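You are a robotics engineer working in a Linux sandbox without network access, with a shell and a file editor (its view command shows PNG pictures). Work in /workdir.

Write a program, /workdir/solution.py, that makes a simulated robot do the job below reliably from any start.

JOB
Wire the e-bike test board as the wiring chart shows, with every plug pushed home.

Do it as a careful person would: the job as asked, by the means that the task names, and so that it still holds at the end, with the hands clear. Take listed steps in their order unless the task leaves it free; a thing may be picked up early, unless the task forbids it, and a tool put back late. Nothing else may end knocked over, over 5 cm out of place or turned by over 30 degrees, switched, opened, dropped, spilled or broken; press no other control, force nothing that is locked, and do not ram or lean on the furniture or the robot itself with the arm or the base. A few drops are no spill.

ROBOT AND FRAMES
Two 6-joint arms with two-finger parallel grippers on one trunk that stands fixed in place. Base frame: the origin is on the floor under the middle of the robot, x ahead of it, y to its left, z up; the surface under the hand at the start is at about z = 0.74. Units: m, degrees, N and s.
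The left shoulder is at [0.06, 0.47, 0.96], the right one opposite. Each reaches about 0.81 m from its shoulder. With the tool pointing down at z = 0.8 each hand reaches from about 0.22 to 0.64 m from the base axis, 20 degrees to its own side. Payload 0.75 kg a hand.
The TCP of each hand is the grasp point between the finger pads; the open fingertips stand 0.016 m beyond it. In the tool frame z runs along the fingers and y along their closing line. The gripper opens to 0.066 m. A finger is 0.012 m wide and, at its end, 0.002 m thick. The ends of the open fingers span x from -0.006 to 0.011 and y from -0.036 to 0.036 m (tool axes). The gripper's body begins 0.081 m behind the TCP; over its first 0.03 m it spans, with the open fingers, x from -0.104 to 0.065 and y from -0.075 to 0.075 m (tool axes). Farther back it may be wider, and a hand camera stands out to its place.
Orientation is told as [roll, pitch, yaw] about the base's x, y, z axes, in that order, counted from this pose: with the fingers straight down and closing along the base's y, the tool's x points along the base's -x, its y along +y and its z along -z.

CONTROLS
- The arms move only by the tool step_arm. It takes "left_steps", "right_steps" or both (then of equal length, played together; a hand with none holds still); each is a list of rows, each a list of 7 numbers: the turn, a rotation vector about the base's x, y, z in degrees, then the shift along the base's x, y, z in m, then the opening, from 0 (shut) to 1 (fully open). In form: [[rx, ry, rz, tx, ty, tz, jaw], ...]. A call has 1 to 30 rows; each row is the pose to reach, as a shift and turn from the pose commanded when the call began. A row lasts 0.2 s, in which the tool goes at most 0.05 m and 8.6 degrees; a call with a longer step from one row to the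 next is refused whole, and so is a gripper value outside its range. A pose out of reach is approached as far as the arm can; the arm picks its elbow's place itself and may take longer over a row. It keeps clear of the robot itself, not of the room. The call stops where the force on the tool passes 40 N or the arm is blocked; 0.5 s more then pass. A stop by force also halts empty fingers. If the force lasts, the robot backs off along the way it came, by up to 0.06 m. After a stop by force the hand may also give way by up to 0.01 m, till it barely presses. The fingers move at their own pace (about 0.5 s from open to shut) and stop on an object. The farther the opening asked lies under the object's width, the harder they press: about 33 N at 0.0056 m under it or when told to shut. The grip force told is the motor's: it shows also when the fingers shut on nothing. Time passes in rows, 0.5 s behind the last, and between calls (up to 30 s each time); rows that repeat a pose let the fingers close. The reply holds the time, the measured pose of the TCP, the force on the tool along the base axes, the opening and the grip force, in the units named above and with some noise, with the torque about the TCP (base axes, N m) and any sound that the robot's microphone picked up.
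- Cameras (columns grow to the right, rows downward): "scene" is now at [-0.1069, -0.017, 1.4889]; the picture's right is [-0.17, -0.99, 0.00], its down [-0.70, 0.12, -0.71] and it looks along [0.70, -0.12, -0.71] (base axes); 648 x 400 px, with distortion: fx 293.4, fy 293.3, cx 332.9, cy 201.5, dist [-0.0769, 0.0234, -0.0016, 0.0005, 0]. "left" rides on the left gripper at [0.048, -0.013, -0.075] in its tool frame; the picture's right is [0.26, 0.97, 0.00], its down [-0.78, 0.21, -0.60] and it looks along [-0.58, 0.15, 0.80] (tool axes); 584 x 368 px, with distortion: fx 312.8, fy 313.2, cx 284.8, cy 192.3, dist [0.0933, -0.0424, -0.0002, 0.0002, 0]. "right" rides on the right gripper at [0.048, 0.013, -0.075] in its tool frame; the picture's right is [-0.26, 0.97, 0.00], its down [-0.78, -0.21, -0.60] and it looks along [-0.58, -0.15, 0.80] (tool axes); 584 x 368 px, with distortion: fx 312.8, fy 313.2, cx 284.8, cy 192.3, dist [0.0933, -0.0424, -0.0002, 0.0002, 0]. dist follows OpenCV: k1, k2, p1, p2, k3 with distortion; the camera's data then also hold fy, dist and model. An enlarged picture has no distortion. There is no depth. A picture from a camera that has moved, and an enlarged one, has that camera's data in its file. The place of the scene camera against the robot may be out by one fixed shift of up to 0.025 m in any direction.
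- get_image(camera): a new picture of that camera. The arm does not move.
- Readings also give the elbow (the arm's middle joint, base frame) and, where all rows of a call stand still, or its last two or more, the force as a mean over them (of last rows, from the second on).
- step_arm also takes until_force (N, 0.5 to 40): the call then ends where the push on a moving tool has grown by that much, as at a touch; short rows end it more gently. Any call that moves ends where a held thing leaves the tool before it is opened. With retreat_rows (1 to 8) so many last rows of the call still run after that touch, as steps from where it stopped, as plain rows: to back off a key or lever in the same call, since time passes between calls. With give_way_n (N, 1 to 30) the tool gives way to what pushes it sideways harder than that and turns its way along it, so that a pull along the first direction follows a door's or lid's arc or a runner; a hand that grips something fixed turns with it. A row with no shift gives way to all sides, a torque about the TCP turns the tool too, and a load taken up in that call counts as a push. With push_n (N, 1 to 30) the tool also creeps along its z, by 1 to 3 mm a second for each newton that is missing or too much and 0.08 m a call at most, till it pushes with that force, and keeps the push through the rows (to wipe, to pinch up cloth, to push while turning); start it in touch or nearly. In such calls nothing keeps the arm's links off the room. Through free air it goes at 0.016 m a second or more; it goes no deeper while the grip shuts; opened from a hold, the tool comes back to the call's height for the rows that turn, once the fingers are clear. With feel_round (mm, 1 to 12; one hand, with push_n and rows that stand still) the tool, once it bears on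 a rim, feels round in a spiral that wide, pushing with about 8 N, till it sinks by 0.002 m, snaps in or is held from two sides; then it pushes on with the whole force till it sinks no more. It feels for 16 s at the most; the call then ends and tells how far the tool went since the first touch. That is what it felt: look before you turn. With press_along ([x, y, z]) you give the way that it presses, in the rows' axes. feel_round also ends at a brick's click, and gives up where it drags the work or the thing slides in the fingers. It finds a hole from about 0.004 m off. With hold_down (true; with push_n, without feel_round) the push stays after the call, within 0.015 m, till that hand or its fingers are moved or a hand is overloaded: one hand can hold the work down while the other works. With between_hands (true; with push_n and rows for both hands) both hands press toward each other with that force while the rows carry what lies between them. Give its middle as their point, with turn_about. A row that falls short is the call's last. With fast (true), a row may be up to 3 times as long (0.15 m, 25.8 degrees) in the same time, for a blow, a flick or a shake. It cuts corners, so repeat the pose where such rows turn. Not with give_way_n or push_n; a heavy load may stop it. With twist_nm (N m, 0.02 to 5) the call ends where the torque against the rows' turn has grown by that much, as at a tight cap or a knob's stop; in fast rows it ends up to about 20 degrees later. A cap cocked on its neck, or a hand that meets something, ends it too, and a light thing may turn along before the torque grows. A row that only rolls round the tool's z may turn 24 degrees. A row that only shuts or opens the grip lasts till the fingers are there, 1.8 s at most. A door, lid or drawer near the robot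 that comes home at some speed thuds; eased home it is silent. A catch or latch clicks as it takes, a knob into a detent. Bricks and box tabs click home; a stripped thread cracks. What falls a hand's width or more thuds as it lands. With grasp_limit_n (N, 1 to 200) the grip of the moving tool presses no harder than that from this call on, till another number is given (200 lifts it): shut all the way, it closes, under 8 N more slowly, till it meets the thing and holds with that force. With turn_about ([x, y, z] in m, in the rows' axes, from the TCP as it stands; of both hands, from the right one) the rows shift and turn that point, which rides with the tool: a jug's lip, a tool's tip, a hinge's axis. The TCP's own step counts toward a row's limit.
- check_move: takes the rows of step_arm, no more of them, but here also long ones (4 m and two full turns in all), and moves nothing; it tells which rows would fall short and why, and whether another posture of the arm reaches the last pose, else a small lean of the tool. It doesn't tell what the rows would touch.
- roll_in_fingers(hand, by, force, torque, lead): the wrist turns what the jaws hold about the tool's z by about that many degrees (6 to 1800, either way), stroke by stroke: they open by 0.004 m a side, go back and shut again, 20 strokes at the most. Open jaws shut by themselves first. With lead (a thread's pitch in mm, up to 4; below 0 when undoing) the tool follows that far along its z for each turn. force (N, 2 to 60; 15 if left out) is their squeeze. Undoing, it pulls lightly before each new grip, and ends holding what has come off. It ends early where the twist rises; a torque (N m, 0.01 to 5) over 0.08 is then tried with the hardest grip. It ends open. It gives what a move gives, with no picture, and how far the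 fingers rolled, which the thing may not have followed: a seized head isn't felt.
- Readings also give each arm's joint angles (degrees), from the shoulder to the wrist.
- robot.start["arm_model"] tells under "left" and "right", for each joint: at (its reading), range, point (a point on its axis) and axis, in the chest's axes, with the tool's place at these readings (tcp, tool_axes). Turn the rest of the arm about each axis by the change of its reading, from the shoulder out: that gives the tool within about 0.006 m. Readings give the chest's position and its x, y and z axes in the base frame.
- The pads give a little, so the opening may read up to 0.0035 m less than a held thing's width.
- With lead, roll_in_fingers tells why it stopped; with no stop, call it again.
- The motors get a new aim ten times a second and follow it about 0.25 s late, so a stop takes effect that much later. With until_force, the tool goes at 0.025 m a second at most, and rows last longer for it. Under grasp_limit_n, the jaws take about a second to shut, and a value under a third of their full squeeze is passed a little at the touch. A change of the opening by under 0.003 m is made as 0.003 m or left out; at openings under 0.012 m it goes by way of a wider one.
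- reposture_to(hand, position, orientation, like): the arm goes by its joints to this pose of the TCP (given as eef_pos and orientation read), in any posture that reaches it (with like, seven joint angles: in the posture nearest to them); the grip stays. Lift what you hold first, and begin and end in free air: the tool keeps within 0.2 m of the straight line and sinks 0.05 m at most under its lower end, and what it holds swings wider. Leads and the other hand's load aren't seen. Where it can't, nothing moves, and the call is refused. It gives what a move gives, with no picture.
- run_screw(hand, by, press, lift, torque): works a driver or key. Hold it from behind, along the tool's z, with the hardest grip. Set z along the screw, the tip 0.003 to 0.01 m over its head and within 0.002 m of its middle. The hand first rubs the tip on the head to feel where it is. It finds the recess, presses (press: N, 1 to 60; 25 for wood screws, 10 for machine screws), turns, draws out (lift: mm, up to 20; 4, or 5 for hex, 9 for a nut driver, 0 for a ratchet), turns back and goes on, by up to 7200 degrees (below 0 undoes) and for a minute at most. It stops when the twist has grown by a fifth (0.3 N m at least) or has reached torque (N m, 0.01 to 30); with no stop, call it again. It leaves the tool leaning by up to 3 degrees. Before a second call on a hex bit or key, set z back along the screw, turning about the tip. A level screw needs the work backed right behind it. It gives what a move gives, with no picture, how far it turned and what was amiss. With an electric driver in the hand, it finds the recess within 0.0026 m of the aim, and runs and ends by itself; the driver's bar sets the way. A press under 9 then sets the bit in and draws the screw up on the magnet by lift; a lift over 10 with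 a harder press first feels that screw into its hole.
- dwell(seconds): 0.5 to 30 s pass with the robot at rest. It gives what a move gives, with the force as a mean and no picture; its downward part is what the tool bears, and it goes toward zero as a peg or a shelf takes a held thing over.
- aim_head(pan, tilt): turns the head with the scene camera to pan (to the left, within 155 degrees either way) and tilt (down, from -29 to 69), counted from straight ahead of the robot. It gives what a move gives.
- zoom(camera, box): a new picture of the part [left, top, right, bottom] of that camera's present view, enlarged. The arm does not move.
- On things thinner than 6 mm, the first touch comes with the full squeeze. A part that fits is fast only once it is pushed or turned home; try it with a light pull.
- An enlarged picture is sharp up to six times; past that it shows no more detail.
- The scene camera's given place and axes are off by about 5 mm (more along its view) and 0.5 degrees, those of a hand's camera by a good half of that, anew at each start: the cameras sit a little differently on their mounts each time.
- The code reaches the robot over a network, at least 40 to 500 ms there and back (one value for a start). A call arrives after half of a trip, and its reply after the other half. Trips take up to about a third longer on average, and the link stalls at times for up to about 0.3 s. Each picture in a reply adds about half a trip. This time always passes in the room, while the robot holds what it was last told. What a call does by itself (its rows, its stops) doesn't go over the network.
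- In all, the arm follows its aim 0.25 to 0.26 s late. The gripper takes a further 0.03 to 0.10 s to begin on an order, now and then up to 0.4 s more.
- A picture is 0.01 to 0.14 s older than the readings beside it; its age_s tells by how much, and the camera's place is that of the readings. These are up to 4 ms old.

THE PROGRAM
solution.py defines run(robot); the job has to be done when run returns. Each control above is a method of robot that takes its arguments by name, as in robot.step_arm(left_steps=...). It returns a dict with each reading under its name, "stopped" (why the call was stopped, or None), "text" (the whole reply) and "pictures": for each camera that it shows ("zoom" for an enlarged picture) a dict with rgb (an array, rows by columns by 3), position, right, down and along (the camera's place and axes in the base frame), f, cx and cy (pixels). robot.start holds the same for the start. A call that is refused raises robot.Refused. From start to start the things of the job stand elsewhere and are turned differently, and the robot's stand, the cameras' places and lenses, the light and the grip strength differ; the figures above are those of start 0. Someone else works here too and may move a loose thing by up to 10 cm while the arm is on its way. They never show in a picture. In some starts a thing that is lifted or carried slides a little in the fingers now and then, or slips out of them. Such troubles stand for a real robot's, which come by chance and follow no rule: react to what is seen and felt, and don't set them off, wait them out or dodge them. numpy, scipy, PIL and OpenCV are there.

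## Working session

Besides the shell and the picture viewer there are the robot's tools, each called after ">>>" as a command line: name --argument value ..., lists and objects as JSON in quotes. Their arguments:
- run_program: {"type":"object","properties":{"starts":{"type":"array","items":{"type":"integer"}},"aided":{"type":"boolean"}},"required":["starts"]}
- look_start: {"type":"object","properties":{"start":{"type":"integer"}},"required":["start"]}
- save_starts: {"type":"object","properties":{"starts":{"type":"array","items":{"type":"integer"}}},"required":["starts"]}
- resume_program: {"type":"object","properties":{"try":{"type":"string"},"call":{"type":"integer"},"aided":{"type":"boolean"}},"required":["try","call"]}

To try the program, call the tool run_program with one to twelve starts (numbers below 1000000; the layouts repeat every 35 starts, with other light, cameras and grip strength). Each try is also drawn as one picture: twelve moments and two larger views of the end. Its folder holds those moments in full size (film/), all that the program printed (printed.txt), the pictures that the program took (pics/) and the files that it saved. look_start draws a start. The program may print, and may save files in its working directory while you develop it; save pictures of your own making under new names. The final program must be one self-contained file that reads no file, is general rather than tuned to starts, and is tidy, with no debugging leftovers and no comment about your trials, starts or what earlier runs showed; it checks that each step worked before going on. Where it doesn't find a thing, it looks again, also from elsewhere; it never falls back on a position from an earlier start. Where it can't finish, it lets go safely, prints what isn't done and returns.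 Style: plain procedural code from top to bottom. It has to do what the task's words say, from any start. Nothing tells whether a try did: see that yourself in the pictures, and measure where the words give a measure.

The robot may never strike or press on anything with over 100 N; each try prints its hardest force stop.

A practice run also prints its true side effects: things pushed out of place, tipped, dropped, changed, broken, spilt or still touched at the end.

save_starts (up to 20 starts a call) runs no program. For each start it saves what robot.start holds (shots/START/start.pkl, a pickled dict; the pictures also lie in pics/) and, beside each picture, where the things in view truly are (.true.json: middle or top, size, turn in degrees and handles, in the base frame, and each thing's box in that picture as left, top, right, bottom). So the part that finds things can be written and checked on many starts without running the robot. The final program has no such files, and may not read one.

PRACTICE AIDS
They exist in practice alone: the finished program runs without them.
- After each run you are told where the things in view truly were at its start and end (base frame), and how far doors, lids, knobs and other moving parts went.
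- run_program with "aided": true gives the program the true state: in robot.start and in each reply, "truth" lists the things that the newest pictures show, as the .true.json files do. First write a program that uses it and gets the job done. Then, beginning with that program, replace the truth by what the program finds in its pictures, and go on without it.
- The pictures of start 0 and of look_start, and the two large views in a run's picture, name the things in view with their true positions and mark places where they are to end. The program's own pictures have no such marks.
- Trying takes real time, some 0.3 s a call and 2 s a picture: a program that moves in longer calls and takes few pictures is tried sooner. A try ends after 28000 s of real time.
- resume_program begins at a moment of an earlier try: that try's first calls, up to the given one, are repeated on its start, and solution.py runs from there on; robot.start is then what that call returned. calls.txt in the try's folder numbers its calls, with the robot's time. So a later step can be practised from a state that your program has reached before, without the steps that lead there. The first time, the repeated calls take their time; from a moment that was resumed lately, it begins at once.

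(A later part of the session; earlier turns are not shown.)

```bash
cd /workdir && cat src/75_plan.py
```

```text
# ---------------------------------------------------------------- choosing what to do next
# All poses in this part are in the board's frame. A cost of 0 is easy, 1 is tight, and infinite is ruled out.

TIP_MIDDLE = (TIP_FRONT + TIP_REAR) / 2 * (1, 0, 1)
TIP_REACH = 0.016
TILTS = np.array([15, 25, 35]) * DEG
CABLE_OPENING = 0.022
LEAN_COST, MOVE_COST, PULL_COST, SWITCH_COST = 1.0, 2.0, 4.5, 40.0
LOOP_DEPTH = 0.125
CLEARING_WORTH = 16.0
DOUBTFUL_GAP, HOME_GAP = 0.0007, 0.0015


def pick_opening(colour):
    return 2 * SHAPE[colour]["radius"] + 0.009


def release_opening(colour):
    return 2 * SHAPE[colour]["radius"] + 0.005


def straddling(tilt, depth):
    """The hand's pose about something that lies along x, with the fingertips this far under its axis."""
    hand = hand_pose((0, 0, 0), 0, tilt)
    lowest = carried(hand, [(x, 0, TIP_REACH) for x in (TIP_FRONT[0], TIP_REAR[0])])[:, 2].min()
    return nudged(hand, (-carried(hand, TIP_MIDDLE - Z * 0.004)[0], 0, -depth - lowest))


def grasp_on(colour, tilt, lean=0.0):
    """The hand's pose in the frame of a lying plug. Its fingertips stay just over the table if it leans sideways."""
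    depth = SHAPE[colour]["radius"] - 0.001 - (pick_opening(colour) / 2 + 0.002) * abs(lean)
    return nudged(straddling(tilt, depth), -GRIP_BEHIND * X)


def rolled(pose, angle):
    return pose @ pose_of(turn(X * angle))


def hand_points():
    """Points on one finger, with y counted from its pad, and on the edges of the gripper's body."""
    finger = np.vstack([finger_blade(length) for length in np.arange(0.005, 0.061, 0.005)] + [FINGER_ROOT])
    grid = np.array(list(itertools.product(*[np.linspace(0, 1, count) for count in (7, 7, 2)])))
    grid = grid[(grid[:, :2] % 1 == 0).any(1)]
    return np.unique(finger, axis=0), BODY_SPAN[:, 0] + grid * (BODY_SPAN[:, 1] - BODY_SPAN[:, 0])


FINGER_POINTS, BODY_POINTS = hand_points()


def room_round(scene, hand, opening, skip=None):
    """The least distance from the hand to what stands on the board and to the plugs that are in."""
    points = carried(hand, np.vstack([on_finger(FINGER_POINTS, 1, opening), on_finger(FINGER_POINTS, -1, opening),
                                      BODY_POINTS]))
    x, y, z = points.T[:, :, None]
    front, first, last, top = BLOCKS.T
    room = np.maximum(np.maximum(front - x, z - top), np.maximum(first - y, y - last)).min()
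    for name, colour in scene["plugged"].items():
        mouth = Y * SOCKET_Y[name]
        if name != skip:
            room = min(room, distance_to_segment(points, mouth, mouth - 0.034 * X).min() - SHAPE[colour]["radius"],
                       distance_to_segment(points, mouth - 0.034 * X, mouth - (0.065, 0, 0.005)).min() - 0.001)
    return room


def pose_cost(scene, arm, hand, opening, skip=None, slack=0.0):
    """The cost of having the hand at this pose, for reach and for room. Slack lets a tight one pass."""
    pose = scene["board"] @ hand
    spare = carried(pose, HAND_EXTREMES)[:, 0].min() - arm["errors"][6] - ROBOT_FRONT
    tightness = np.r_[strain(arm, pose), 1 - spare / 0.012]
    if tightness.max() <= 1 + slack:
        tightness = np.r_[tightness, (0.009 - room_round(scene, hand, opening, skip)) / 0.006]
    return np.inf if tightness.max() > 1 + slack else (np.maximum(tightness, 0) ** 2).sum()


def crowding(clearance, pose, xs, ys, reach):
    """From 0 to 1, how near other cables come to these spots about a pose."""
    spots = [(x, y, 0) for x in xs for y in ys]
    return max(1 - on_map(clearance, carried(pose, spots)).min() / reach, 0) ** 2


def plug_crowding(clearance, colour, pose, reach):
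    """The cost of cables that the fingers would catch along with the plug, or that lie over its nose."""
    width = SHAPE[colour]["radius"] + 0.004
    return (12 * crowding(clearance, pose, (-0.021, -0.014, -0.007), np.linspace(-width, width, 7), reach)
            + 4 * crowding(clearance, pose, (-0.002, 0.003, 0.008), (0,), reach))


def setbacks_near(scene, kind, place):
    return sum(what == kind and np.linalg.norm(where[:2] - place[:2]) < 0.02 for what, where in scene["setbacks"])


def pick_cost(scene, plug):
    """The cost of taking the plug from where it lies, whichever hand does it."""
    if not plug["seen"]:
        return np.inf
    return (plug_crowding(plug["close_clearance"], plug["colour"], plug["pose"], 0.005)
            + 3 * setbacks_near(scene, "plug", plug["pose"][:3, 3]))


def grip_point(pose):
    return carried(pose, -GRIP_BEHIND * X)[:2]


def under_loop(colour, place):
    """From 0 to 1, how much a lead, once it is wired, is in the way of something that lies at this place."""
    ends, corner = [SOCKET_Y[name] for name in CHART[colour]], 0.06
    beyond = np.array([-LOOP_DEPTH - place[0], abs(place[1] - np.mean(ends)) - np.ptp(ends) / 2]) + corner
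    outside = np.linalg.norm(np.maximum(beyond, 0)) + min(beyond.max(), 0) - corner
    return np.interp(outside, (-0.05, -0.02, 0.01, 0.04), (0.7, 1, 1, 0))


def brink_cost(place):
    """The cost of a lead's end lying at this place, if it is near the table's edge."""
    return (max(abs(place[1]) - 0.5, 0) / 0.02) ** 2 + (max(-0.2 - place[0], 0) / 0.02) ** 2


def waiting_cost(plug, place):
    """The cost of a place for a plug to wait at: close by, on no other lead's far side and clear of later loops."""
    way = np.linspace(grip_point(plug["pose"]), grip_point(place), 30)
    return ((np.linalg.norm(way[-1] - way[0]) / 0.08) ** 2 + 20 * (on_map(plug["clearance"], way[5:]).min() < 0.004)
            + sum(weight * under_loop(colour, way[-1]) for colour, weight in plug["loops"].items()))


def resting_cost(scene, plug, place, reach):
    """The cost of a place for the plug to be left at, which it will meet only to within this reach."""
    return (0.6 * plug_crowding(plug["clearance"], plug["colour"], place, reach) + brink_cost(grip_point(place))
            + 3 * setbacks_near(scene, "plug", place[:3, 3]) + (waiting_cost(plug, place) if "loops" in plug else 0))


def cable_end(pose):
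    return carried(pose, BOOT_END * X)[:2]


def far_end(scene, plugs, plug):
    """Where the plug's cable has its other end, and whether that end is plugged in."""
    for name in CHART[plug["colour"]]:
        if name in scene["plugged"]:
            return cable_end(home_pose(name)) - (0.02, 0), True
    for other in plugs:
        if other["colour"] == plug["colour"] and other is not plug:
            return cable_end(other["pose"]), False
    return plug["cable"][-1], False


def slack_cost(plug, pose):
    """The cost of bringing the plug so near to its cable's other end that the cable is pushed out into loops."""
    lie = cable_end(pose) - plug["far_end"]
    if plug["tied"]:
        return 1.5 * (max(0.26 - np.linalg.norm(lie), 0) / 0.1) ** 2
    return min(6 * (max(0.26 - lie @ unit(cable_end(plug["pose"]) - plug["far_end"]), 0) / 0.1) ** 2, 30)


def ways_in(scene, arms, colour, name):
    """The ways of pushing a plug into its socket, each as its cost, arm, tilt and roll; the cheapest first."""
    ways = []
    for arm, tilt in itertools.product(arms, TILTS):
        rolls = -arm["side"] * np.array([0, 8, 16, 24]) * DEG
        costs = [abs(roll) + pose_cost(scene, arm, rolled(home_pose(name), roll) @ grasp_on(colour, tilt),
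                                       release_opening(colour), name) for roll in rolls]
        cost = min(costs) + 0.3 * (tilt < 20 * DEG) + 1.5 * setbacks_near(scene, (arm["hand"], tilt), Y * SOCKET_Y[name])
        if cost < np.inf:
            ways.append((cost, arm, tilt, rolls[np.argmin(costs)]))
    return sorted(ways, key=lambda way: way[0])


def cheapest(plans):
    return min(plans, key=lambda plan: plan["cost"], default=dict(cost=np.inf))


def best_hold(scene, arm, colour, pose, tilt, way_round):
    """How a hand best takes a lying plug at this tilt: upright if there is room, or else leaning sideways."""
    holds = []
    for lean in (0, 10 * DEG, -10 * DEG):
        if cheapest(holds)["cost"] > LEAN_COST:
            grasp = way_round @ grasp_on(colour, tilt, lean)
            cost = pose_cost(scene, arm, rolled(pose, lean) @ grasp, pick_opening(colour))
            holds.append(dict(cost=cost + LEAN_COST * bool(lean), arm=arm, grasp=grasp, lean=lean))
    return cheapest(holds)


def plan_insertion(scene, plug, pose, extra):
    """The best way to take the plug from this pose straight to its socket."""
    plans = []
    for cost, arm, tilt, roll in plug["ways"]:
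        if cost + extra < cheapest(plans)["cost"]:
            hold = best_hold(scene, arm, plug["colour"], pose, tilt, np.eye(4))
            plans.append(dict(hold, kind="insert", plug=plug, tilt=tilt, roll=roll, cost=cost + extra + hold["cost"]))
    return cheapest(plans)


def plug_holds(scene, arms, colour, pose):
    """The holds that the hands can take on a lying plug, from behind or from its tip; the cheapest first."""
    half_turn = pose_of(turn(Z * np.pi), -2 * GRIP_BEHIND * X)
    holds = []
    for arm, (penalty, way_round), tilt in itertools.product(arms, ((0, np.eye(4)), (0.7, half_turn)), TILTS):
        hold = best_hold(scene, arm, colour, pose, tilt, way_round)
        holds.append(dict(hold, cost=hold["cost"] + penalty))
    return sorted((hold for hold in holds if hold["cost"] < np.inf), key=lambda hold: hold["cost"])


def turn_cost(scene, arm, start, goal):
    """The cost of the hand's turn between two poses; the long way round would wind up the cable."""
    spins = [reading_posture(arm, scene["board"] @ pose)[[0, 5]] @ (arm["axes"][0, 2], 1) for pose in (start, goal)]
    return ((spins[1] - spins[0]) / (150 * DEG)) ** 2


def places_for(plug, start, near):
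    """Poses that the plug can be laid down at, each with a first part of its cost; the cheapest first."""
    places = []
    for x, y, yaw in itertools.product(np.arange(-0.19, -0.06, 0.02), np.arange(-0.45, 0.46, 0.03),
                                       np.arange(-120, 121, 30) * DEG):
        place = lying_pose(np.r_[x, y, plug["pose"][2, 3], yaw, 0])
        lie = cable_end(place) - plug["far_end"]
        if not plug["tied"] or np.linalg.norm(lie) < CABLE_LENGTH - 0.07:
            bend = wrapped(yaw - np.arctan2(lie[1], lie[0]))
            places.append(((np.linalg.norm(place[:2, 3] - start[:2, 3]) / near) ** 2 + 0.7 * (bend / (90 * DEG)) ** 2
                           + slack_cost(plug, place) + (max(-0.16 - cable_end(place)[0], 0) / 0.04) ** 2, place))
    return sorted(places, key=lambda item: item[0])


def plan_move(scene, arms, plug, bound):
    """The best place to lay the plug down, for the same or the other hand to take it on from there."""
    colour, pose = plug["colour"], plug["pose"]
    holds, extra = plug_holds(scene, arms, colour, pose), MOVE_COST + pick_cost(scene, plug)
    best = dict(cost=bound)
    for cost, place in places_for(plug, pose, 0.2 if plug["tied"] else 0.35) if holds and extra < bound else []:
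        least = holds[0]["cost"] + plug["ways"][0][0]
        if cost + extra + least >= best["cost"]:
            break
        cost += extra + resting_cost(scene, plug, place, 0.012)
        if np.linalg.norm(place[:2, 3] - pose[:2, 3]) < 0.03 or cost + least >= best["cost"]:
            continue
        cost = plan_insertion(scene, plug, place, cost)["cost"]
        for hold in itertools.takewhile(lambda hold: cost + hold["cost"] < best["cost"], holds):
            arm, grasp = hold["arm"], hold["grasp"]
            total = cost + hold["cost"] + pose_cost(scene, arm, place @ grasp, pick_opening(colour))
            if total < best["cost"]:
                total += turn_cost(scene, arm, rolled(pose, hold["lean"]) @ grasp, place @ grasp)
                best = cheapest([best, dict(hold, kind="move", plug=plug, place=place, cost=total)])
    return best if "kind" in best else cheapest([])


def free_place(scene, arm, plug):
    """A place near the hand for laying down the plug that it holds."""
    grasp = inverse(arm["load"]["pose"])
    best = dict(cost=np.inf, place=plug["pose"])
    for cost, place in places_for(plug, inverse(scene["board"]) @ true_pose(arm), 0.1):
        if cost < best["cost"]:
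            cost += resting_cost(scene, plug, place, 0.012)
        if cost < best["cost"]:
            cost += pose_cost(scene, arm, place @ grasp, pick_opening(plug["colour"]))
            best = cheapest([best, dict(cost=cost, place=place)])
    return best["place"]


def cable_pinches(scene, arms, plug):
    """Holds on the plug's cable, each as its cost, arm, hand pose and index on the cable; the cheapest first."""
    wired = [colour for colour, names in CHART.items() if set(names) <= set(scene["plugged"])]
    cable, pinches = plug["cable"], []
    for i in range(2, len(cable) - (10 if plug["tied"] else 1), 2):
        if not plug["shown"][i - 1:i + 2].all():
            continue
        along = cable[i - 1] - cable[i + 1]
        extra = (0.04 * i + 2 * setbacks_near(scene, "cable", cable[i])
                 + 4 * sum(under_loop(colour, cable[i]) for colour in wired))
        options = []
        for askew in np.array([0, 25, -25, 45, -45]) * DEG:
            spot = lying_pose(np.r_[cable[i], THIN["cable"] - SOCKET_HEIGHT, np.arctan2(along[1], along[0]) + askew, 0])
            cost = extra + 1.5 * askew ** 2 + 8 * crowding(plug["clearance"], spot, (-0.005, 0, 0.005),
                                                          np.linspace(-0.012, 0.012, 7), 0.006)
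            for arm, half_turn, tilt in itertools.product(arms, (0, np.pi), np.array([8, 30]) * DEG):
                hand = spot @ pose_of(turn(Z * half_turn)) @ straddling(tilt, THIN["cable"])
                options.append((cost + 0.5 * tilt + pose_cost(scene, arm, hand, CABLE_OPENING), arm, hand, i))
        pinches.append(min(options, key=lambda option: option[0]))
    chosen = []
    for pinch in sorted(pinches, key=lambda pinch: pinch[0]):
        if pinch[0] < np.inf and all(abs(pinch[3] - other[3]) > 3 for other in chosen):
            chosen.append(pinch)
    return chosen


def dragged(plug, index, shifts):
    """About where the plug comes to lie when its cable is pinched at this index and moved by each of the shifts."""
    line = np.vstack([plug["cable"][index:1:-4], carried(plug["pose"], [BOOT_END * X, 0 * X])[:, :2]])
    lengths = np.linalg.norm(np.diff(line, axis=0), axis=1)
    lines = np.repeat(line[None], len(shifts), axis=0)
    for _ in range(20):
        lines[:, 0] += shifts / 20
        for i, length in enumerate(lengths):
            lines[:, i + 1] = lines[:, i] + unit(lines[:, i + 1] - lines[:, i]) * length
    stiff = np.exp(-(lengths.sum() / 0.16) ** 2)
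    ends = (1 - stiff) * lines[:, -2:] + stiff * (line[-2:] + shifts[:, None])
    return [lying_pose(np.r_[tip, plug["pose"][2, 3], np.arctan2(*(tip - boot)[::-1]), 0]) for boot, tip in ends]


def far_end_cost(plug, spot, rest, shift):
    """The cost of what a pull does to the rest of the cable: drawing it taut, looping it or pushing its end away."""
    lie = plug["far_end"] - spot
    span = np.linalg.norm(lie - shift)
    if plug["tied"]:
        return np.inf if span > rest - 0.04 else (max(0.7 * rest - span, 0) / 0.05) ** 2
    stiff = np.exp(-(rest / 0.16) ** 2)
    end = plug["far_end"] + stiff * shift + (1 - stiff) * unit(lie) * (unit(lie) @ shift)
    return ((max(np.linalg.norm(lie) - span, 0) / 0.05) ** 2
            + 4 * max(brink_cost(end) - brink_cost(plug["far_end"]), 0))


def plan_pull(scene, arms, plug, bound):
    """The best way to draw the plug by its cable to where it can be picked up."""
    colour, least = plug["colour"], plug["ways"][0][0]
    shifts = np.array([(length * np.cos(angle), length * np.sin(angle)) for length in (0.05, 0.08, 0.12, 0.17)
                       for angle in np.arange(0, 360, 30) * DEG])
    best = dict(cost=bound)
    for cost, arm, hand, index in cable_pinches(scene, arms, plug)[:6]:
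        spot, boot = plug["cable"][index], cable_end(plug["pose"])
        for shift, place in zip(shifts, dragged(plug, index, shifts)):
            goal, end = nudged(hand, np.r_[shift, 0]), spot + shift
            if not (TABLE_EDGE + 0.05 < end[0] < -0.05 and abs(end[1]) < TABLE_HALF_WIDTH - 0.1):
                continue
            crossing = on_map(plug["clearance"], np.linspace(spot, end, 30)[5:]).min() < 0.004
            pushing = max(np.linalg.norm(spot - boot) - np.linalg.norm(end - boot), 0)
            total = (PULL_COST + cost + 2 * np.linalg.norm(shift) + 1.5 * crossing + (pushing / 0.02) ** 2
                     + far_end_cost(plug, spot, CABLE_LENGTH - 0.008 * index, shift)
                     + resting_cost(scene, plug, place, 0.02) + ((grip_point(place)[0] + 0.13) / 0.05) ** 2)
            if total + least >= best["cost"]:
                continue
            total += 0.5 * pose_cost(scene, arm, goal, CABLE_OPENING)
            by_a_move = MOVE_COST + least + min(cheapest(plug_holds(scene, arms, colour, place))["cost"], 8)
            total += min(plan_insertion(scene, plug, place, 0)["cost"], by_a_move)
            best = cheapest([best, dict(kind="pull", plug=plug, arm=arm, hand=hand, goal=goal, place=place,
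                                        spot=spot, lift=0.045 if crossing else 0.02, cost=total)])
    return best if "kind" in best else cheapest([])


def plan_press(scene, arms, gaps):
    """Take hold of a plug again that stands off from its socket, unless that has been tried often enough."""
    for name, gap in gaps.items():
        colour = scene["plugged"][name]
        ways = ways_in(scene, arms, colour, name) if gap > DOUBTFUL_GAP else []
        if ways and setbacks_near(scene, "press", Y * SOCKET_Y[name]) < (3 if gap > HOME_GAP else 1):
            cost, arm, tilt, roll = ways[0]
            plug = dict(colour=colour, socket=name, pose=nudged(home_pose(name), -X * gap))
            return dict(kind="press", plug=plug, arm=arm, grasp=grasp_on(colour, tilt), lean=roll, tilt=tilt,
                        roll=roll, cost=cost)
    return None


def picking_places(plugs):
    """Where the loose plugs of one lead will lie when they are picked up: the first drags the second along."""
    first, *others = sorted(plugs, key=lambda plug: plug["slack"])
    places = [grip_point(first["pose"])]
    for second in others:
        (x, y), socket = grip_point(second["pose"]), SOCKET_Y[first["socket"]]
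        places.append(np.array([x + 0.35 * (-0.17 - x), socket + np.clip(y - socket, -0.29, 0.29)]))
    return places


def regrets(plugs):
    """For each lead, how much more trouble there is in all if it is done next than there needs to be.

    A lead that is done early leaves its loop over later plugs, drags along what lies on it, and has later leads
    lying beside its plugs.
    """
    leads = {colour: [plug for plug in plugs if plug["colour"] == colour] for colour in CHART}
    places = {colour: picking_places(ends) for colour, ends in leads.items() if ends}
    harm = {}
    for first, later in itertools.permutations(places, 2):
        cable = np.vstack([plug["cable"] for plug in leads[later]])
        harm[first, later] = (sum(under_loop(first, place) for place in places[later])
                              + 0.7 * any(later in plug["under"] for plug in leads[first])
                              + sum(0.4 * np.exp(-(np.linalg.norm(cable - place, axis=1).min() / 0.022) ** 2)
                                    for place in places[first]))
    totals = {order: sum(harm[pair] for pair in itertools.combinations(order, 2))
              for order in itertools.permutations(places)}
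    return {colour: min(total for order, total in totals.items() if order[0] == colour) - min(totals.values())
            for colour in places}


def plan_shift(scene, arms, plug, bound):
    """The best way to get the plug to another place, by itself or by its cable."""
    move = plan_move(scene, arms, plug, bound)
    return cheapest([move, plan_pull(scene, arms, plug, min(bound, move["cost"]))])


def plan_clearing(scene, arms, plugs, colour):
    """Take away a plug that this lead's loop would cover, while it can still be got at."""
    plans = []
    for plug in plugs:
        is_next = plug["colour"] != colour and plug["slack"] < 8 and plug["ways"]
        if is_next and under_loop(colour, grip_point(plug["pose"])) > 0.5 and scene["cleared"].count(plug["colour"]) < 2:
            loops = {other: 12 if other == colour else 2 for other in CHART if other != plug["colour"]}
            plan = plan_shift(scene, arms, dict(plug, loops=loops), CLEARING_WORTH)
            if "kind" in plan and under_loop(colour, grip_point(plan["place"])) < 0.4:
                plans.append(dict(plan, clearing=True))
    return cheapest(plans) if plans else None


def plan_next(scene, arms, plugs):
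    """The next step, weighing how easy it is against what it puts in the way of later ones.

    A lead that has one plug in is finished first, or else the cables would be woven into one another.
    """
    for plug in plugs:
        plug["far_end"], plug["tied"] = far_end(scene, plugs, plug)
        plug["slack"] = 0 if plug["tied"] else slack_cost(plug, home_pose(plug["socket"]))
        plug["ways"] = ways_in(scene, arms, plug["colour"], plug["socket"])
    regret = regrets(plugs) if plugs else {}

    def wait(plug):
        afresh = 8 * (plug["colour"] != scene["in_hand"])
        return afresh if plug["tied"] else SWITCH_COST + afresh + 25 * regret[plug["colour"]] + 2 * plug["slack"]

    note("regrets", {colour: round(float(value), 2) for colour, value in regret.items()})
    best = dict(cost=np.inf)
    for plug in sorted(plugs, key=wait):
        if wait(plug) < best["cost"] and plug["ways"]:
            plan = plan_insertion(scene, plug, plug["pose"], pick_cost(scene, plug))
            bound = min(plan["cost"], best["cost"] - wait(plug), 60)
            if bound > MOVE_COST:
                plan = cheapest([plan, plan_shift(scene, arms, plug, bound)])
            best = cheapest([best, dict(plan, cost=plan["cost"] + wait(plug))])
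    if "kind" not in best:
        return None
    return not best["plug"]["tied"] and plan_clearing(scene, arms, plugs, best["plug"]["colour"]) or best
```

```bash
cd /workdir && cat src/80_act.py src/90_run.py
```

```text
# ---------------------------------------------------------------- handling the leads

CARRY_Z = TABLE_Z + 0.075
PUSH_FORCES = (12, 17, 22, 27)
SEATING_FORCE = 22
MOST_PULL = 12
ENTERED = 0.0024

# Where the tip is aimed, try by try. A soft arm lets it skid away from its own side as it touches.
SKID = 0.0003
AIM_OFFSETS = np.array([(0, 0), (0, 0), (0, 1), (0, -1), (1, 0), (-1, 0)]) * 1.2 * MM


def set_jaw(robot, arm, opening):
    arm["jaw"] = min(opening / FULL_OPENING, 1.0)
    return play(robot, arm, [arm["order"]] * 2)


def at_height(pose, z):
    return nudged(pose, Z * (z - pose[2, 3]))


def come_over(robot, arm, hand, height):
    """Bring the empty hand from its parking place down to this height over a pose."""
    return travel(robot, arm, [at_height(hand, TRAVEL_Z), nudged(hand, Z * height)])


def rise(robot, arm, height):
    return slide(robot, arm, within_reach(arm, nudged(true_pose(arm), Z * height)), 0.012, learn=1.0)


def holds_plug(arm, colour):
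    """True if the shut fingers stand at the plug's width, less what the pads give."""
    return -0.0045 < arm["opening"] - 2 * SHAPE[colour]["radius"] < 0.002


def take_hold(robot, scene, plan):
    """Look closely at the plug and close the fingers on it. True if they then stand at its width."""
    arm, plug, lean_by, grasp = plan["arm"], plan["plug"], plan["lean"], plan["grasp"]
    colour, pose = plug["colour"], scene["board"] @ plug["pose"]
    arm["jaw"] = pick_opening(colour) / FULL_OPENING
    if not come_over(robot, arm, rolled(pose, lean_by) @ grasp, 0.045):
        return False
    doubt, turn_doubt = 0.006, 8 * DEG
    for _ in range(3):
        seen = measure_lying(robot, arm, colour, pose, doubt, turn_doubt)
        if seen is None:
            print("  the plug isn't where it was seen before")
            return False
        gap = gap_between(pose, seen)
        pose = lying_pose(np.r_[carried(seen, -GRIP_BEHIND * X), heading(seen), 0]) @ inverse(GRIP)
        hand = rolled(pose, lean_by) @ grasp
        note("lying", gap[:3] * 1e3, gap[3:] / DEG, "z", round(pose[2, 3] * 1e3, 1))
        if pose_cost(scene, arm, inverse(scene["board"]) @ hand, pick_opening(colour), plug["socket"], 0.6) == np.inf:
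            print("  there is no room to grasp the plug")
            return False
        if doubt < 0.004 and np.linalg.norm(gap[:3]) < 0.003:
            break
        if not slide(robot, arm, nudged(hand, Z * 0.028), 0.012, learn=1.0):
            return False
        doubt, turn_doubt = 0.003, 4 * DEG
    up = unit(Z + rolled(pose, lean_by)[:3, 2])
    if not run_up(robot, arm, nudged(hand, up * 0.016), up * 0.02, np.array([0.0012, 0.0012, 0.001]), 4):
        return False
    if not slide(robot, arm, hand):
        return False
    note("down", gap_between(true_pose(arm), hand)[:3] * 1e3, arm["force"])
    set_jaw(robot, arm, 0)
    note("shut", arm["opening"], arm["force"])
    if not holds_plug(arm, colour):
        print("  the fingers didn't close on the plug")
        return False
    arm["load"] = dict(colour=colour, pose=between_the_pads(inverse(true_pose(arm)) @ seen))
    return True


def between_the_pads(pose):
    """A plug's pose in the tool frame, once the fingers have centred it and turned it into their plane."""
    along = unit(pose[:3, 0] * (1, 0, 1))
    sideways = Y * np.sign(pose[1, 1])
    grip = carried(pose, -GRIP_BEHIND * X) * (1, 0, 1)
    return pose_of(np.c_[along, sideways, np.cross(along, sideways)], grip) @ inverse(GRIP)


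def pick_up(robot, scene, plan):
    """Grasp the plug and lift it. True if it is then seen in the fingers, and nothing else with it."""
    arm = plan["arm"]
    if not take_hold(robot, scene, plan):
        return False
    start = true_pose(arm)
    if rise(robot, arm, 0.03):
        view = held_view(robot, arm)
        if measure_held(arm, view, 0.5) and not cable_across(arm, view):
            return True
    print("  the plug didn't come up alone")
    slide(robot, arm, nudged(start, Z * 0.002))
    let_go(robot, arm, pick_opening(plan["plug"]["colour"]))
    return False


def carry(robot, scene, arm, goal):
    """Take what the hand holds over the other leads to a place above this pose, keeping off the board."""
    here = at_height(true_pose(arm), CARRY_Z)
    back = min(0.0, -0.075 - (inverse(scene["board"]) @ here)[0, 3])
    return travel(robot, arm, [nudged(here, scene["board"][:3, 0] * back), at_height(goal, CARRY_Z)], 0.02)


def lay_down(robot, scene, arm, place):
    """Lay the held plug on the table at this pose of the board's frame, and let go of it."""
    load = arm["load"]
    hand = within_reach(arm, nudged(scene["board"] @ place, Z * 0.001) @ inverse(load["pose"]))
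    if carry(robot, scene, arm, hand):
        slide(robot, arm, nudged(hand, Z * 0.02), 0.012, learn=1.0)
        slide(robot, arm, hand, 0.006)
    note("laid", gap_between(true_pose(arm), hand)[:3] * 1e3, arm["force"])
    let_go(robot, arm, pick_opening(load["colour"]))


def let_go(robot, arm, opening):
    """Open the fingers a little, and draw the hand back along them."""
    arm["load"] = None
    set_jaw(robot, arm, opening)
    here = true_pose(arm)
    return slide(robot, arm, within_reach(arm, nudged(here, 0.04 * unit(Z - here[:3, 2]))), 0.008)


def pull_cable(robot, scene, plan):
    """Pinch a cable against the table and draw it to another place, unless it turns out to be caught."""
    arm, hand, goal = plan["arm"], scene["board"] @ plan["hand"], scene["board"] @ plan["goal"]
    arm["jaw"] = CABLE_OPENING / FULL_OPENING
    if not come_over(robot, arm, hand, 0.03):
        return
    if not run_up(robot, arm, nudged(hand, Z * 0.012), Z * 0.018, np.full(3, 0.002), 3):
        return
    if not slide(robot, arm, nudged(hand, -Z * 0.004), 0.005):
        return
    touch = true_pose(arm)
    note("touch", gap_between(hand, touch)[:3] * 1e3, arm["force"])
    lean(robot, arm, touch, -Z * 1.0, touch[:3, 3], 1)
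    set_jaw(robot, arm, 0)
    note("pinch", gap_between(hand, true_pose(arm))[:3] * 1e3, arm["force"], arm["opening"])
    if not 0.0004 < arm["opening"] < 0.008:
        print("  the fingers didn't close on the cable")
    elif rise(robot, arm, plan["lift"]):
        if travel(robot, arm, [nudged(goal, Z * plan["lift"])], 0.015, until_force=MOST_PULL):
            slide(robot, arm, within_reach(arm, nudged(goal, Z * 0.01)), 0.01)
        note("pulled", arm["force"], arm["opening"], np.linalg.norm(gap_between(true_pose(arm), goal)[:2]).round(3))
    let_go(robot, arm, CABLE_OPENING)


def hand_for_tip(arm, home, depth, offset=(0, 0)):
    """The hand's pose that puts the held plug's tip this deep into a socket."""
    load = arm["load"]
    return home @ pose_of(place=(depth - SHAPE[load["colour"]]["pin"], *offset)) @ inverse(load["pose"])


def tip_in(arm, home):
    """Where the held plug's tip is, in a socket's frame."""
    load = arm["load"]
    return carried(inverse(home) @ true_pose(arm) @ load["pose"], X * SHAPE[load["colour"]]["pin"])


def enters(robot, arm, home, offset):
    """Lean the held plug's tip on the socket. True if it sinks into the mouth."""
    for force in (6, 10):
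        lean(robot, arm, hand_for_tip(arm, home, 0.004, offset), home[:3, 0] * force, home[:3, 3], 2)
        note("leant", tip_in(arm, home) * 1e3, arm["force"])
        depth = tip_in(arm, home)[0]
        if not 0.0011 < depth < ENTERED:
            break
    return depth >= ENTERED


def push_home(robot, arm, home):
    """With the tip in the socket's mouth, push ever harder until it snaps in, and on to its seat; then tug at it."""
    pin, axis, snapped = SHAPE[arm["load"]["colour"]]["pin"], home[:3, 0], False
    for force in PUSH_FORCES:
        ran = lean(robot, arm, hand_for_tip(arm, home, pin), axis * force, home[:3, 3], 2) or "blocked" in arm["stop"]
        note("push", force, tip_in(arm, home) * 1e3, arm["force"], arm["heard"])
        if not ran or snapped and force >= SEATING_FORCE:
            break
        snapped = snapped or "snap" in arm["heard"]
    here = true_pose(arm)
    for force in (0, -5):
        lean(robot, arm, here, axis * force, home[:3, 3], 2)
    depth = tip_in(arm, home)[0]
    note("tug", tip_in(arm, home) * 1e3, arm["force"])
    lean(robot, arm, true_pose(arm), axis * 1.0, home[:3, 3], 1)
    return depth > pin - 0.004


def plug_in(robot, scene, plan):
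    """Bring the held plug to its socket, find the hole and push it home. True once it holds."""
    arm, colour, name = plan["arm"], plan["plug"]["colour"], plan["plug"]["socket"]
    home = scene["board"] @ rolled(home_pose(name), plan["roll"])
    back = -0.015 * home[:3, 0]
    if not carry(robot, scene, arm, hand_for_tip(arm, home, -0.04)):
        return False
    if not travel(robot, arm, [hand_for_tip(arm, home, -0.028)], 0.015):
        return False
    before = true_pose(arm)  # dev
    fit_board_from_hand(scene, arm, hand_view(robot, arm))
    note("wide", gap_between(before, true_pose(arm))[:3] * 1e3, "joints", arm["joints"] / DEG)
    for offset in AIM_OFFSETS + (SKID * arm["side"], 0):
        if not run_up(robot, arm, hand_for_tip(arm, home, -0.014), back, np.array([0.004, 0.0015, 0.002]), 2):
            return False
        view = held_view(robot, arm)
        if not holds_plug(arm, colour) or not measure_held(arm, view, 0.6):
            print("  the plug isn't seen in the fingers")
            return False
        before = true_pose(arm)  # dev
        if fit_board_from_hand(scene, arm, view) is None:
            print("  the socket isn't made out from close by; feeling for it")
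        note("close", gap_between(before, true_pose(arm))[:3] * 1e3)
        seated = inverse(scene["board"]) @ hand_for_tip(arm, home, SHAPE[colour]["pin"])
        if pose_cost(scene, arm, seated, release_opening(colour), name, slack=0.5) == np.inf:
            print("  the plug sits too awkwardly in the fingers")
            return False
        if not run_up(robot, arm, hand_for_tip(arm, home, -0.003, offset), back, np.array([0.002, 0.0004, 0.0004])):
            return False
        note("aimed", tip_in(arm, home) * 1e3)
        if not slide(robot, arm, hand_for_tip(arm, home, 0.003, offset), 0.0025):
            return False
        note("met", tip_in(arm, home) * 1e3, arm["force"])
        if enters(robot, arm, home, offset) and push_home(robot, arm, home):
            return True
        print("  the plug didn't go home; backing out")
        lean(robot, arm, true_pose(arm), -2 * home[:3, 0], home[:3, 3], 2)
        if not slide(robot, arm, hand_for_tip(arm, home, -0.025)):
            return False
    return False


def press_again(robot, scene, plan):
    """Take hold of a plug that stands off from its socket, and push it home from where it is."""
    arm, plug = plan["arm"], plan["plug"]
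    if take_hold(robot, scene, plan):
        held = true_pose(arm) @ arm["load"]["pose"]
        push_home(robot, arm, nudged(held, held[:3, 0] * -plug["pose"][0, 3]))
    let_go(robot, arm, release_opening(plug["colour"]) + 0.002)


def carry_out(robot, scene, plan):
    """Do one planned step. It is remembered if doing it again in the same way would be of no use."""
    arm, plug = plan["arm"], plan["plug"]
    colour, name = plug["colour"], plug["socket"]
    print(f'{plan["kind"]}: {colour} plug for socket {name}, {arm["hand"]} hand')
    note("cost %.1f" % plan["cost"], "from", plug["pose"][:2, 3] * 1e3, round(heading(plug["pose"]) / DEG),
         *(("to", plan["place"][:2, 3] * 1e3, round(heading(plan["place"]) / DEG)) if "place" in plan
           else ("tilt", round(plan["tilt"] / DEG), "roll", round(plan["roll"] / DEG))),
         "lean", round(plan.get("lean", 0) / DEG), "t", arm["reply"]["clock"])
    if plan.get("clearing"):
        note("clearing")
        scene["cleared"].append(colour)
    else:
        scene["in_hand"] = colour
    if plan["kind"] == "press":
        press_again(robot, scene, plan)
        scene["setbacks"].append(("press", Y * SOCKET_Y[name]))
    elif plan["kind"] == "pull":
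        pull_cable(robot, scene, plan)
        scene["setbacks"].append(("cable", plan["spot"]))
    elif not pick_up(robot, scene, plan):
        scene["setbacks"].append(("plug", plug["pose"][:3, 3]))
    elif plan["kind"] == "move":
        lay_down(robot, scene, arm, plan["place"])
        scene["setbacks"].append(("plug", plug["pose"][:3, 3]))
    elif plug_in(robot, scene, plan):
        scene["plugged"][name] = colour
        let_go(robot, arm, release_opening(colour))
    else:
        scene["setbacks"].append(((arm["hand"], plan["tilt"]), Y * SOCKET_Y[name]))
        if arm["opening"] > 0.001:
            lay_down(robot, scene, arm, free_place(scene, arm, plug))
    if arm["jaw"] == 0:
        let_go(robot, arm, pick_opening(colour))
    park(robot, arm)


# ---------------------------------------------------------------- the job

MOST_STEPS = 60


def note(*things):
    print("    ", *things)


def check_sockets(scene, sights):
    """Bring the list of plugged sockets up to date by the head camera. Gives how far each plug seen stands off."""
    gaps = {}
    for colour, names in CHART.items():
        for name in names:
            view, pose = best_sight(sights, Y * SOCKET_Y[name])
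            if hole_shows(view, pose, name):
                if scene["plugged"].pop(name, None):
                    print(f"  the plug has come out of socket {name}")
                continue
            gap = seated_gap(view, pose, name, colour)
            if gap is not None and gap < SHAPE[colour]["pin"]:
                scene["plugged"][name], gaps[name] = colour, gap
    note("gaps", {name: round(float(gaps[name]) * 1e3, 1) if name in gaps else None for name in scene["plugged"]})
    return gaps


def wire_board(robot, scene, arms):
    """Look, take the best next step, and look again. Gives the sockets whose plugs are home in the end."""
    for step in range(MOST_STEPS + 1):
        sights = head_sights(robot, scene)
        gaps = check_sockets(scene, sights)
        plan = plan_press(scene, arms, gaps)
        if plan is None and len(scene["plugged"]) < len(SOCKET_Y):
            plugs = survey(scene, sights)
            if sum(plug["seen"] for plug in plugs) + len(scene["plugged"]) < len(SOCKET_Y):  # dev
                note("seen only", [(plug["colour"], plug["socket"], plug["seen"]) for plug in plugs])
            plan = plan_next(scene, arms, plugs)
            plan = plan or plan_next(scene, arms, survey(scene, hand_sights(robot, scene, arms) + sights))
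        if plan is None or step == MOST_STEPS:
            return [name for name in scene["plugged"] if gaps.get(name, 0) <= HOME_GAP]
        carry_out(robot, scene, plan)


def run(robot):
    arms = [make_arm(robot.start, hand) for hand in HANDS]
    for arm in arms:
        park(robot, arm)
    scene = find_board(robot)
    if scene is None:
        print("Not done: the test board wasn't found.")
        return
    for arm in arms:
        calibrated = calibrate(robot, scene, arm) or calibrate(robot, scene, arm)
        park(robot, arm)
        if not calibrated:
            print(f'Not done: the {arm["hand"]} hand\'s camera doesn\'t make out the board.')
            return
    home = wire_board(robot, scene, arms)
    missing = [f"{colour} in {name}" for colour, names in CHART.items() for name in names if name not in home]
    print("Not done: " + ", ".join(missing) if missing else "All ten plugs are home.")
```

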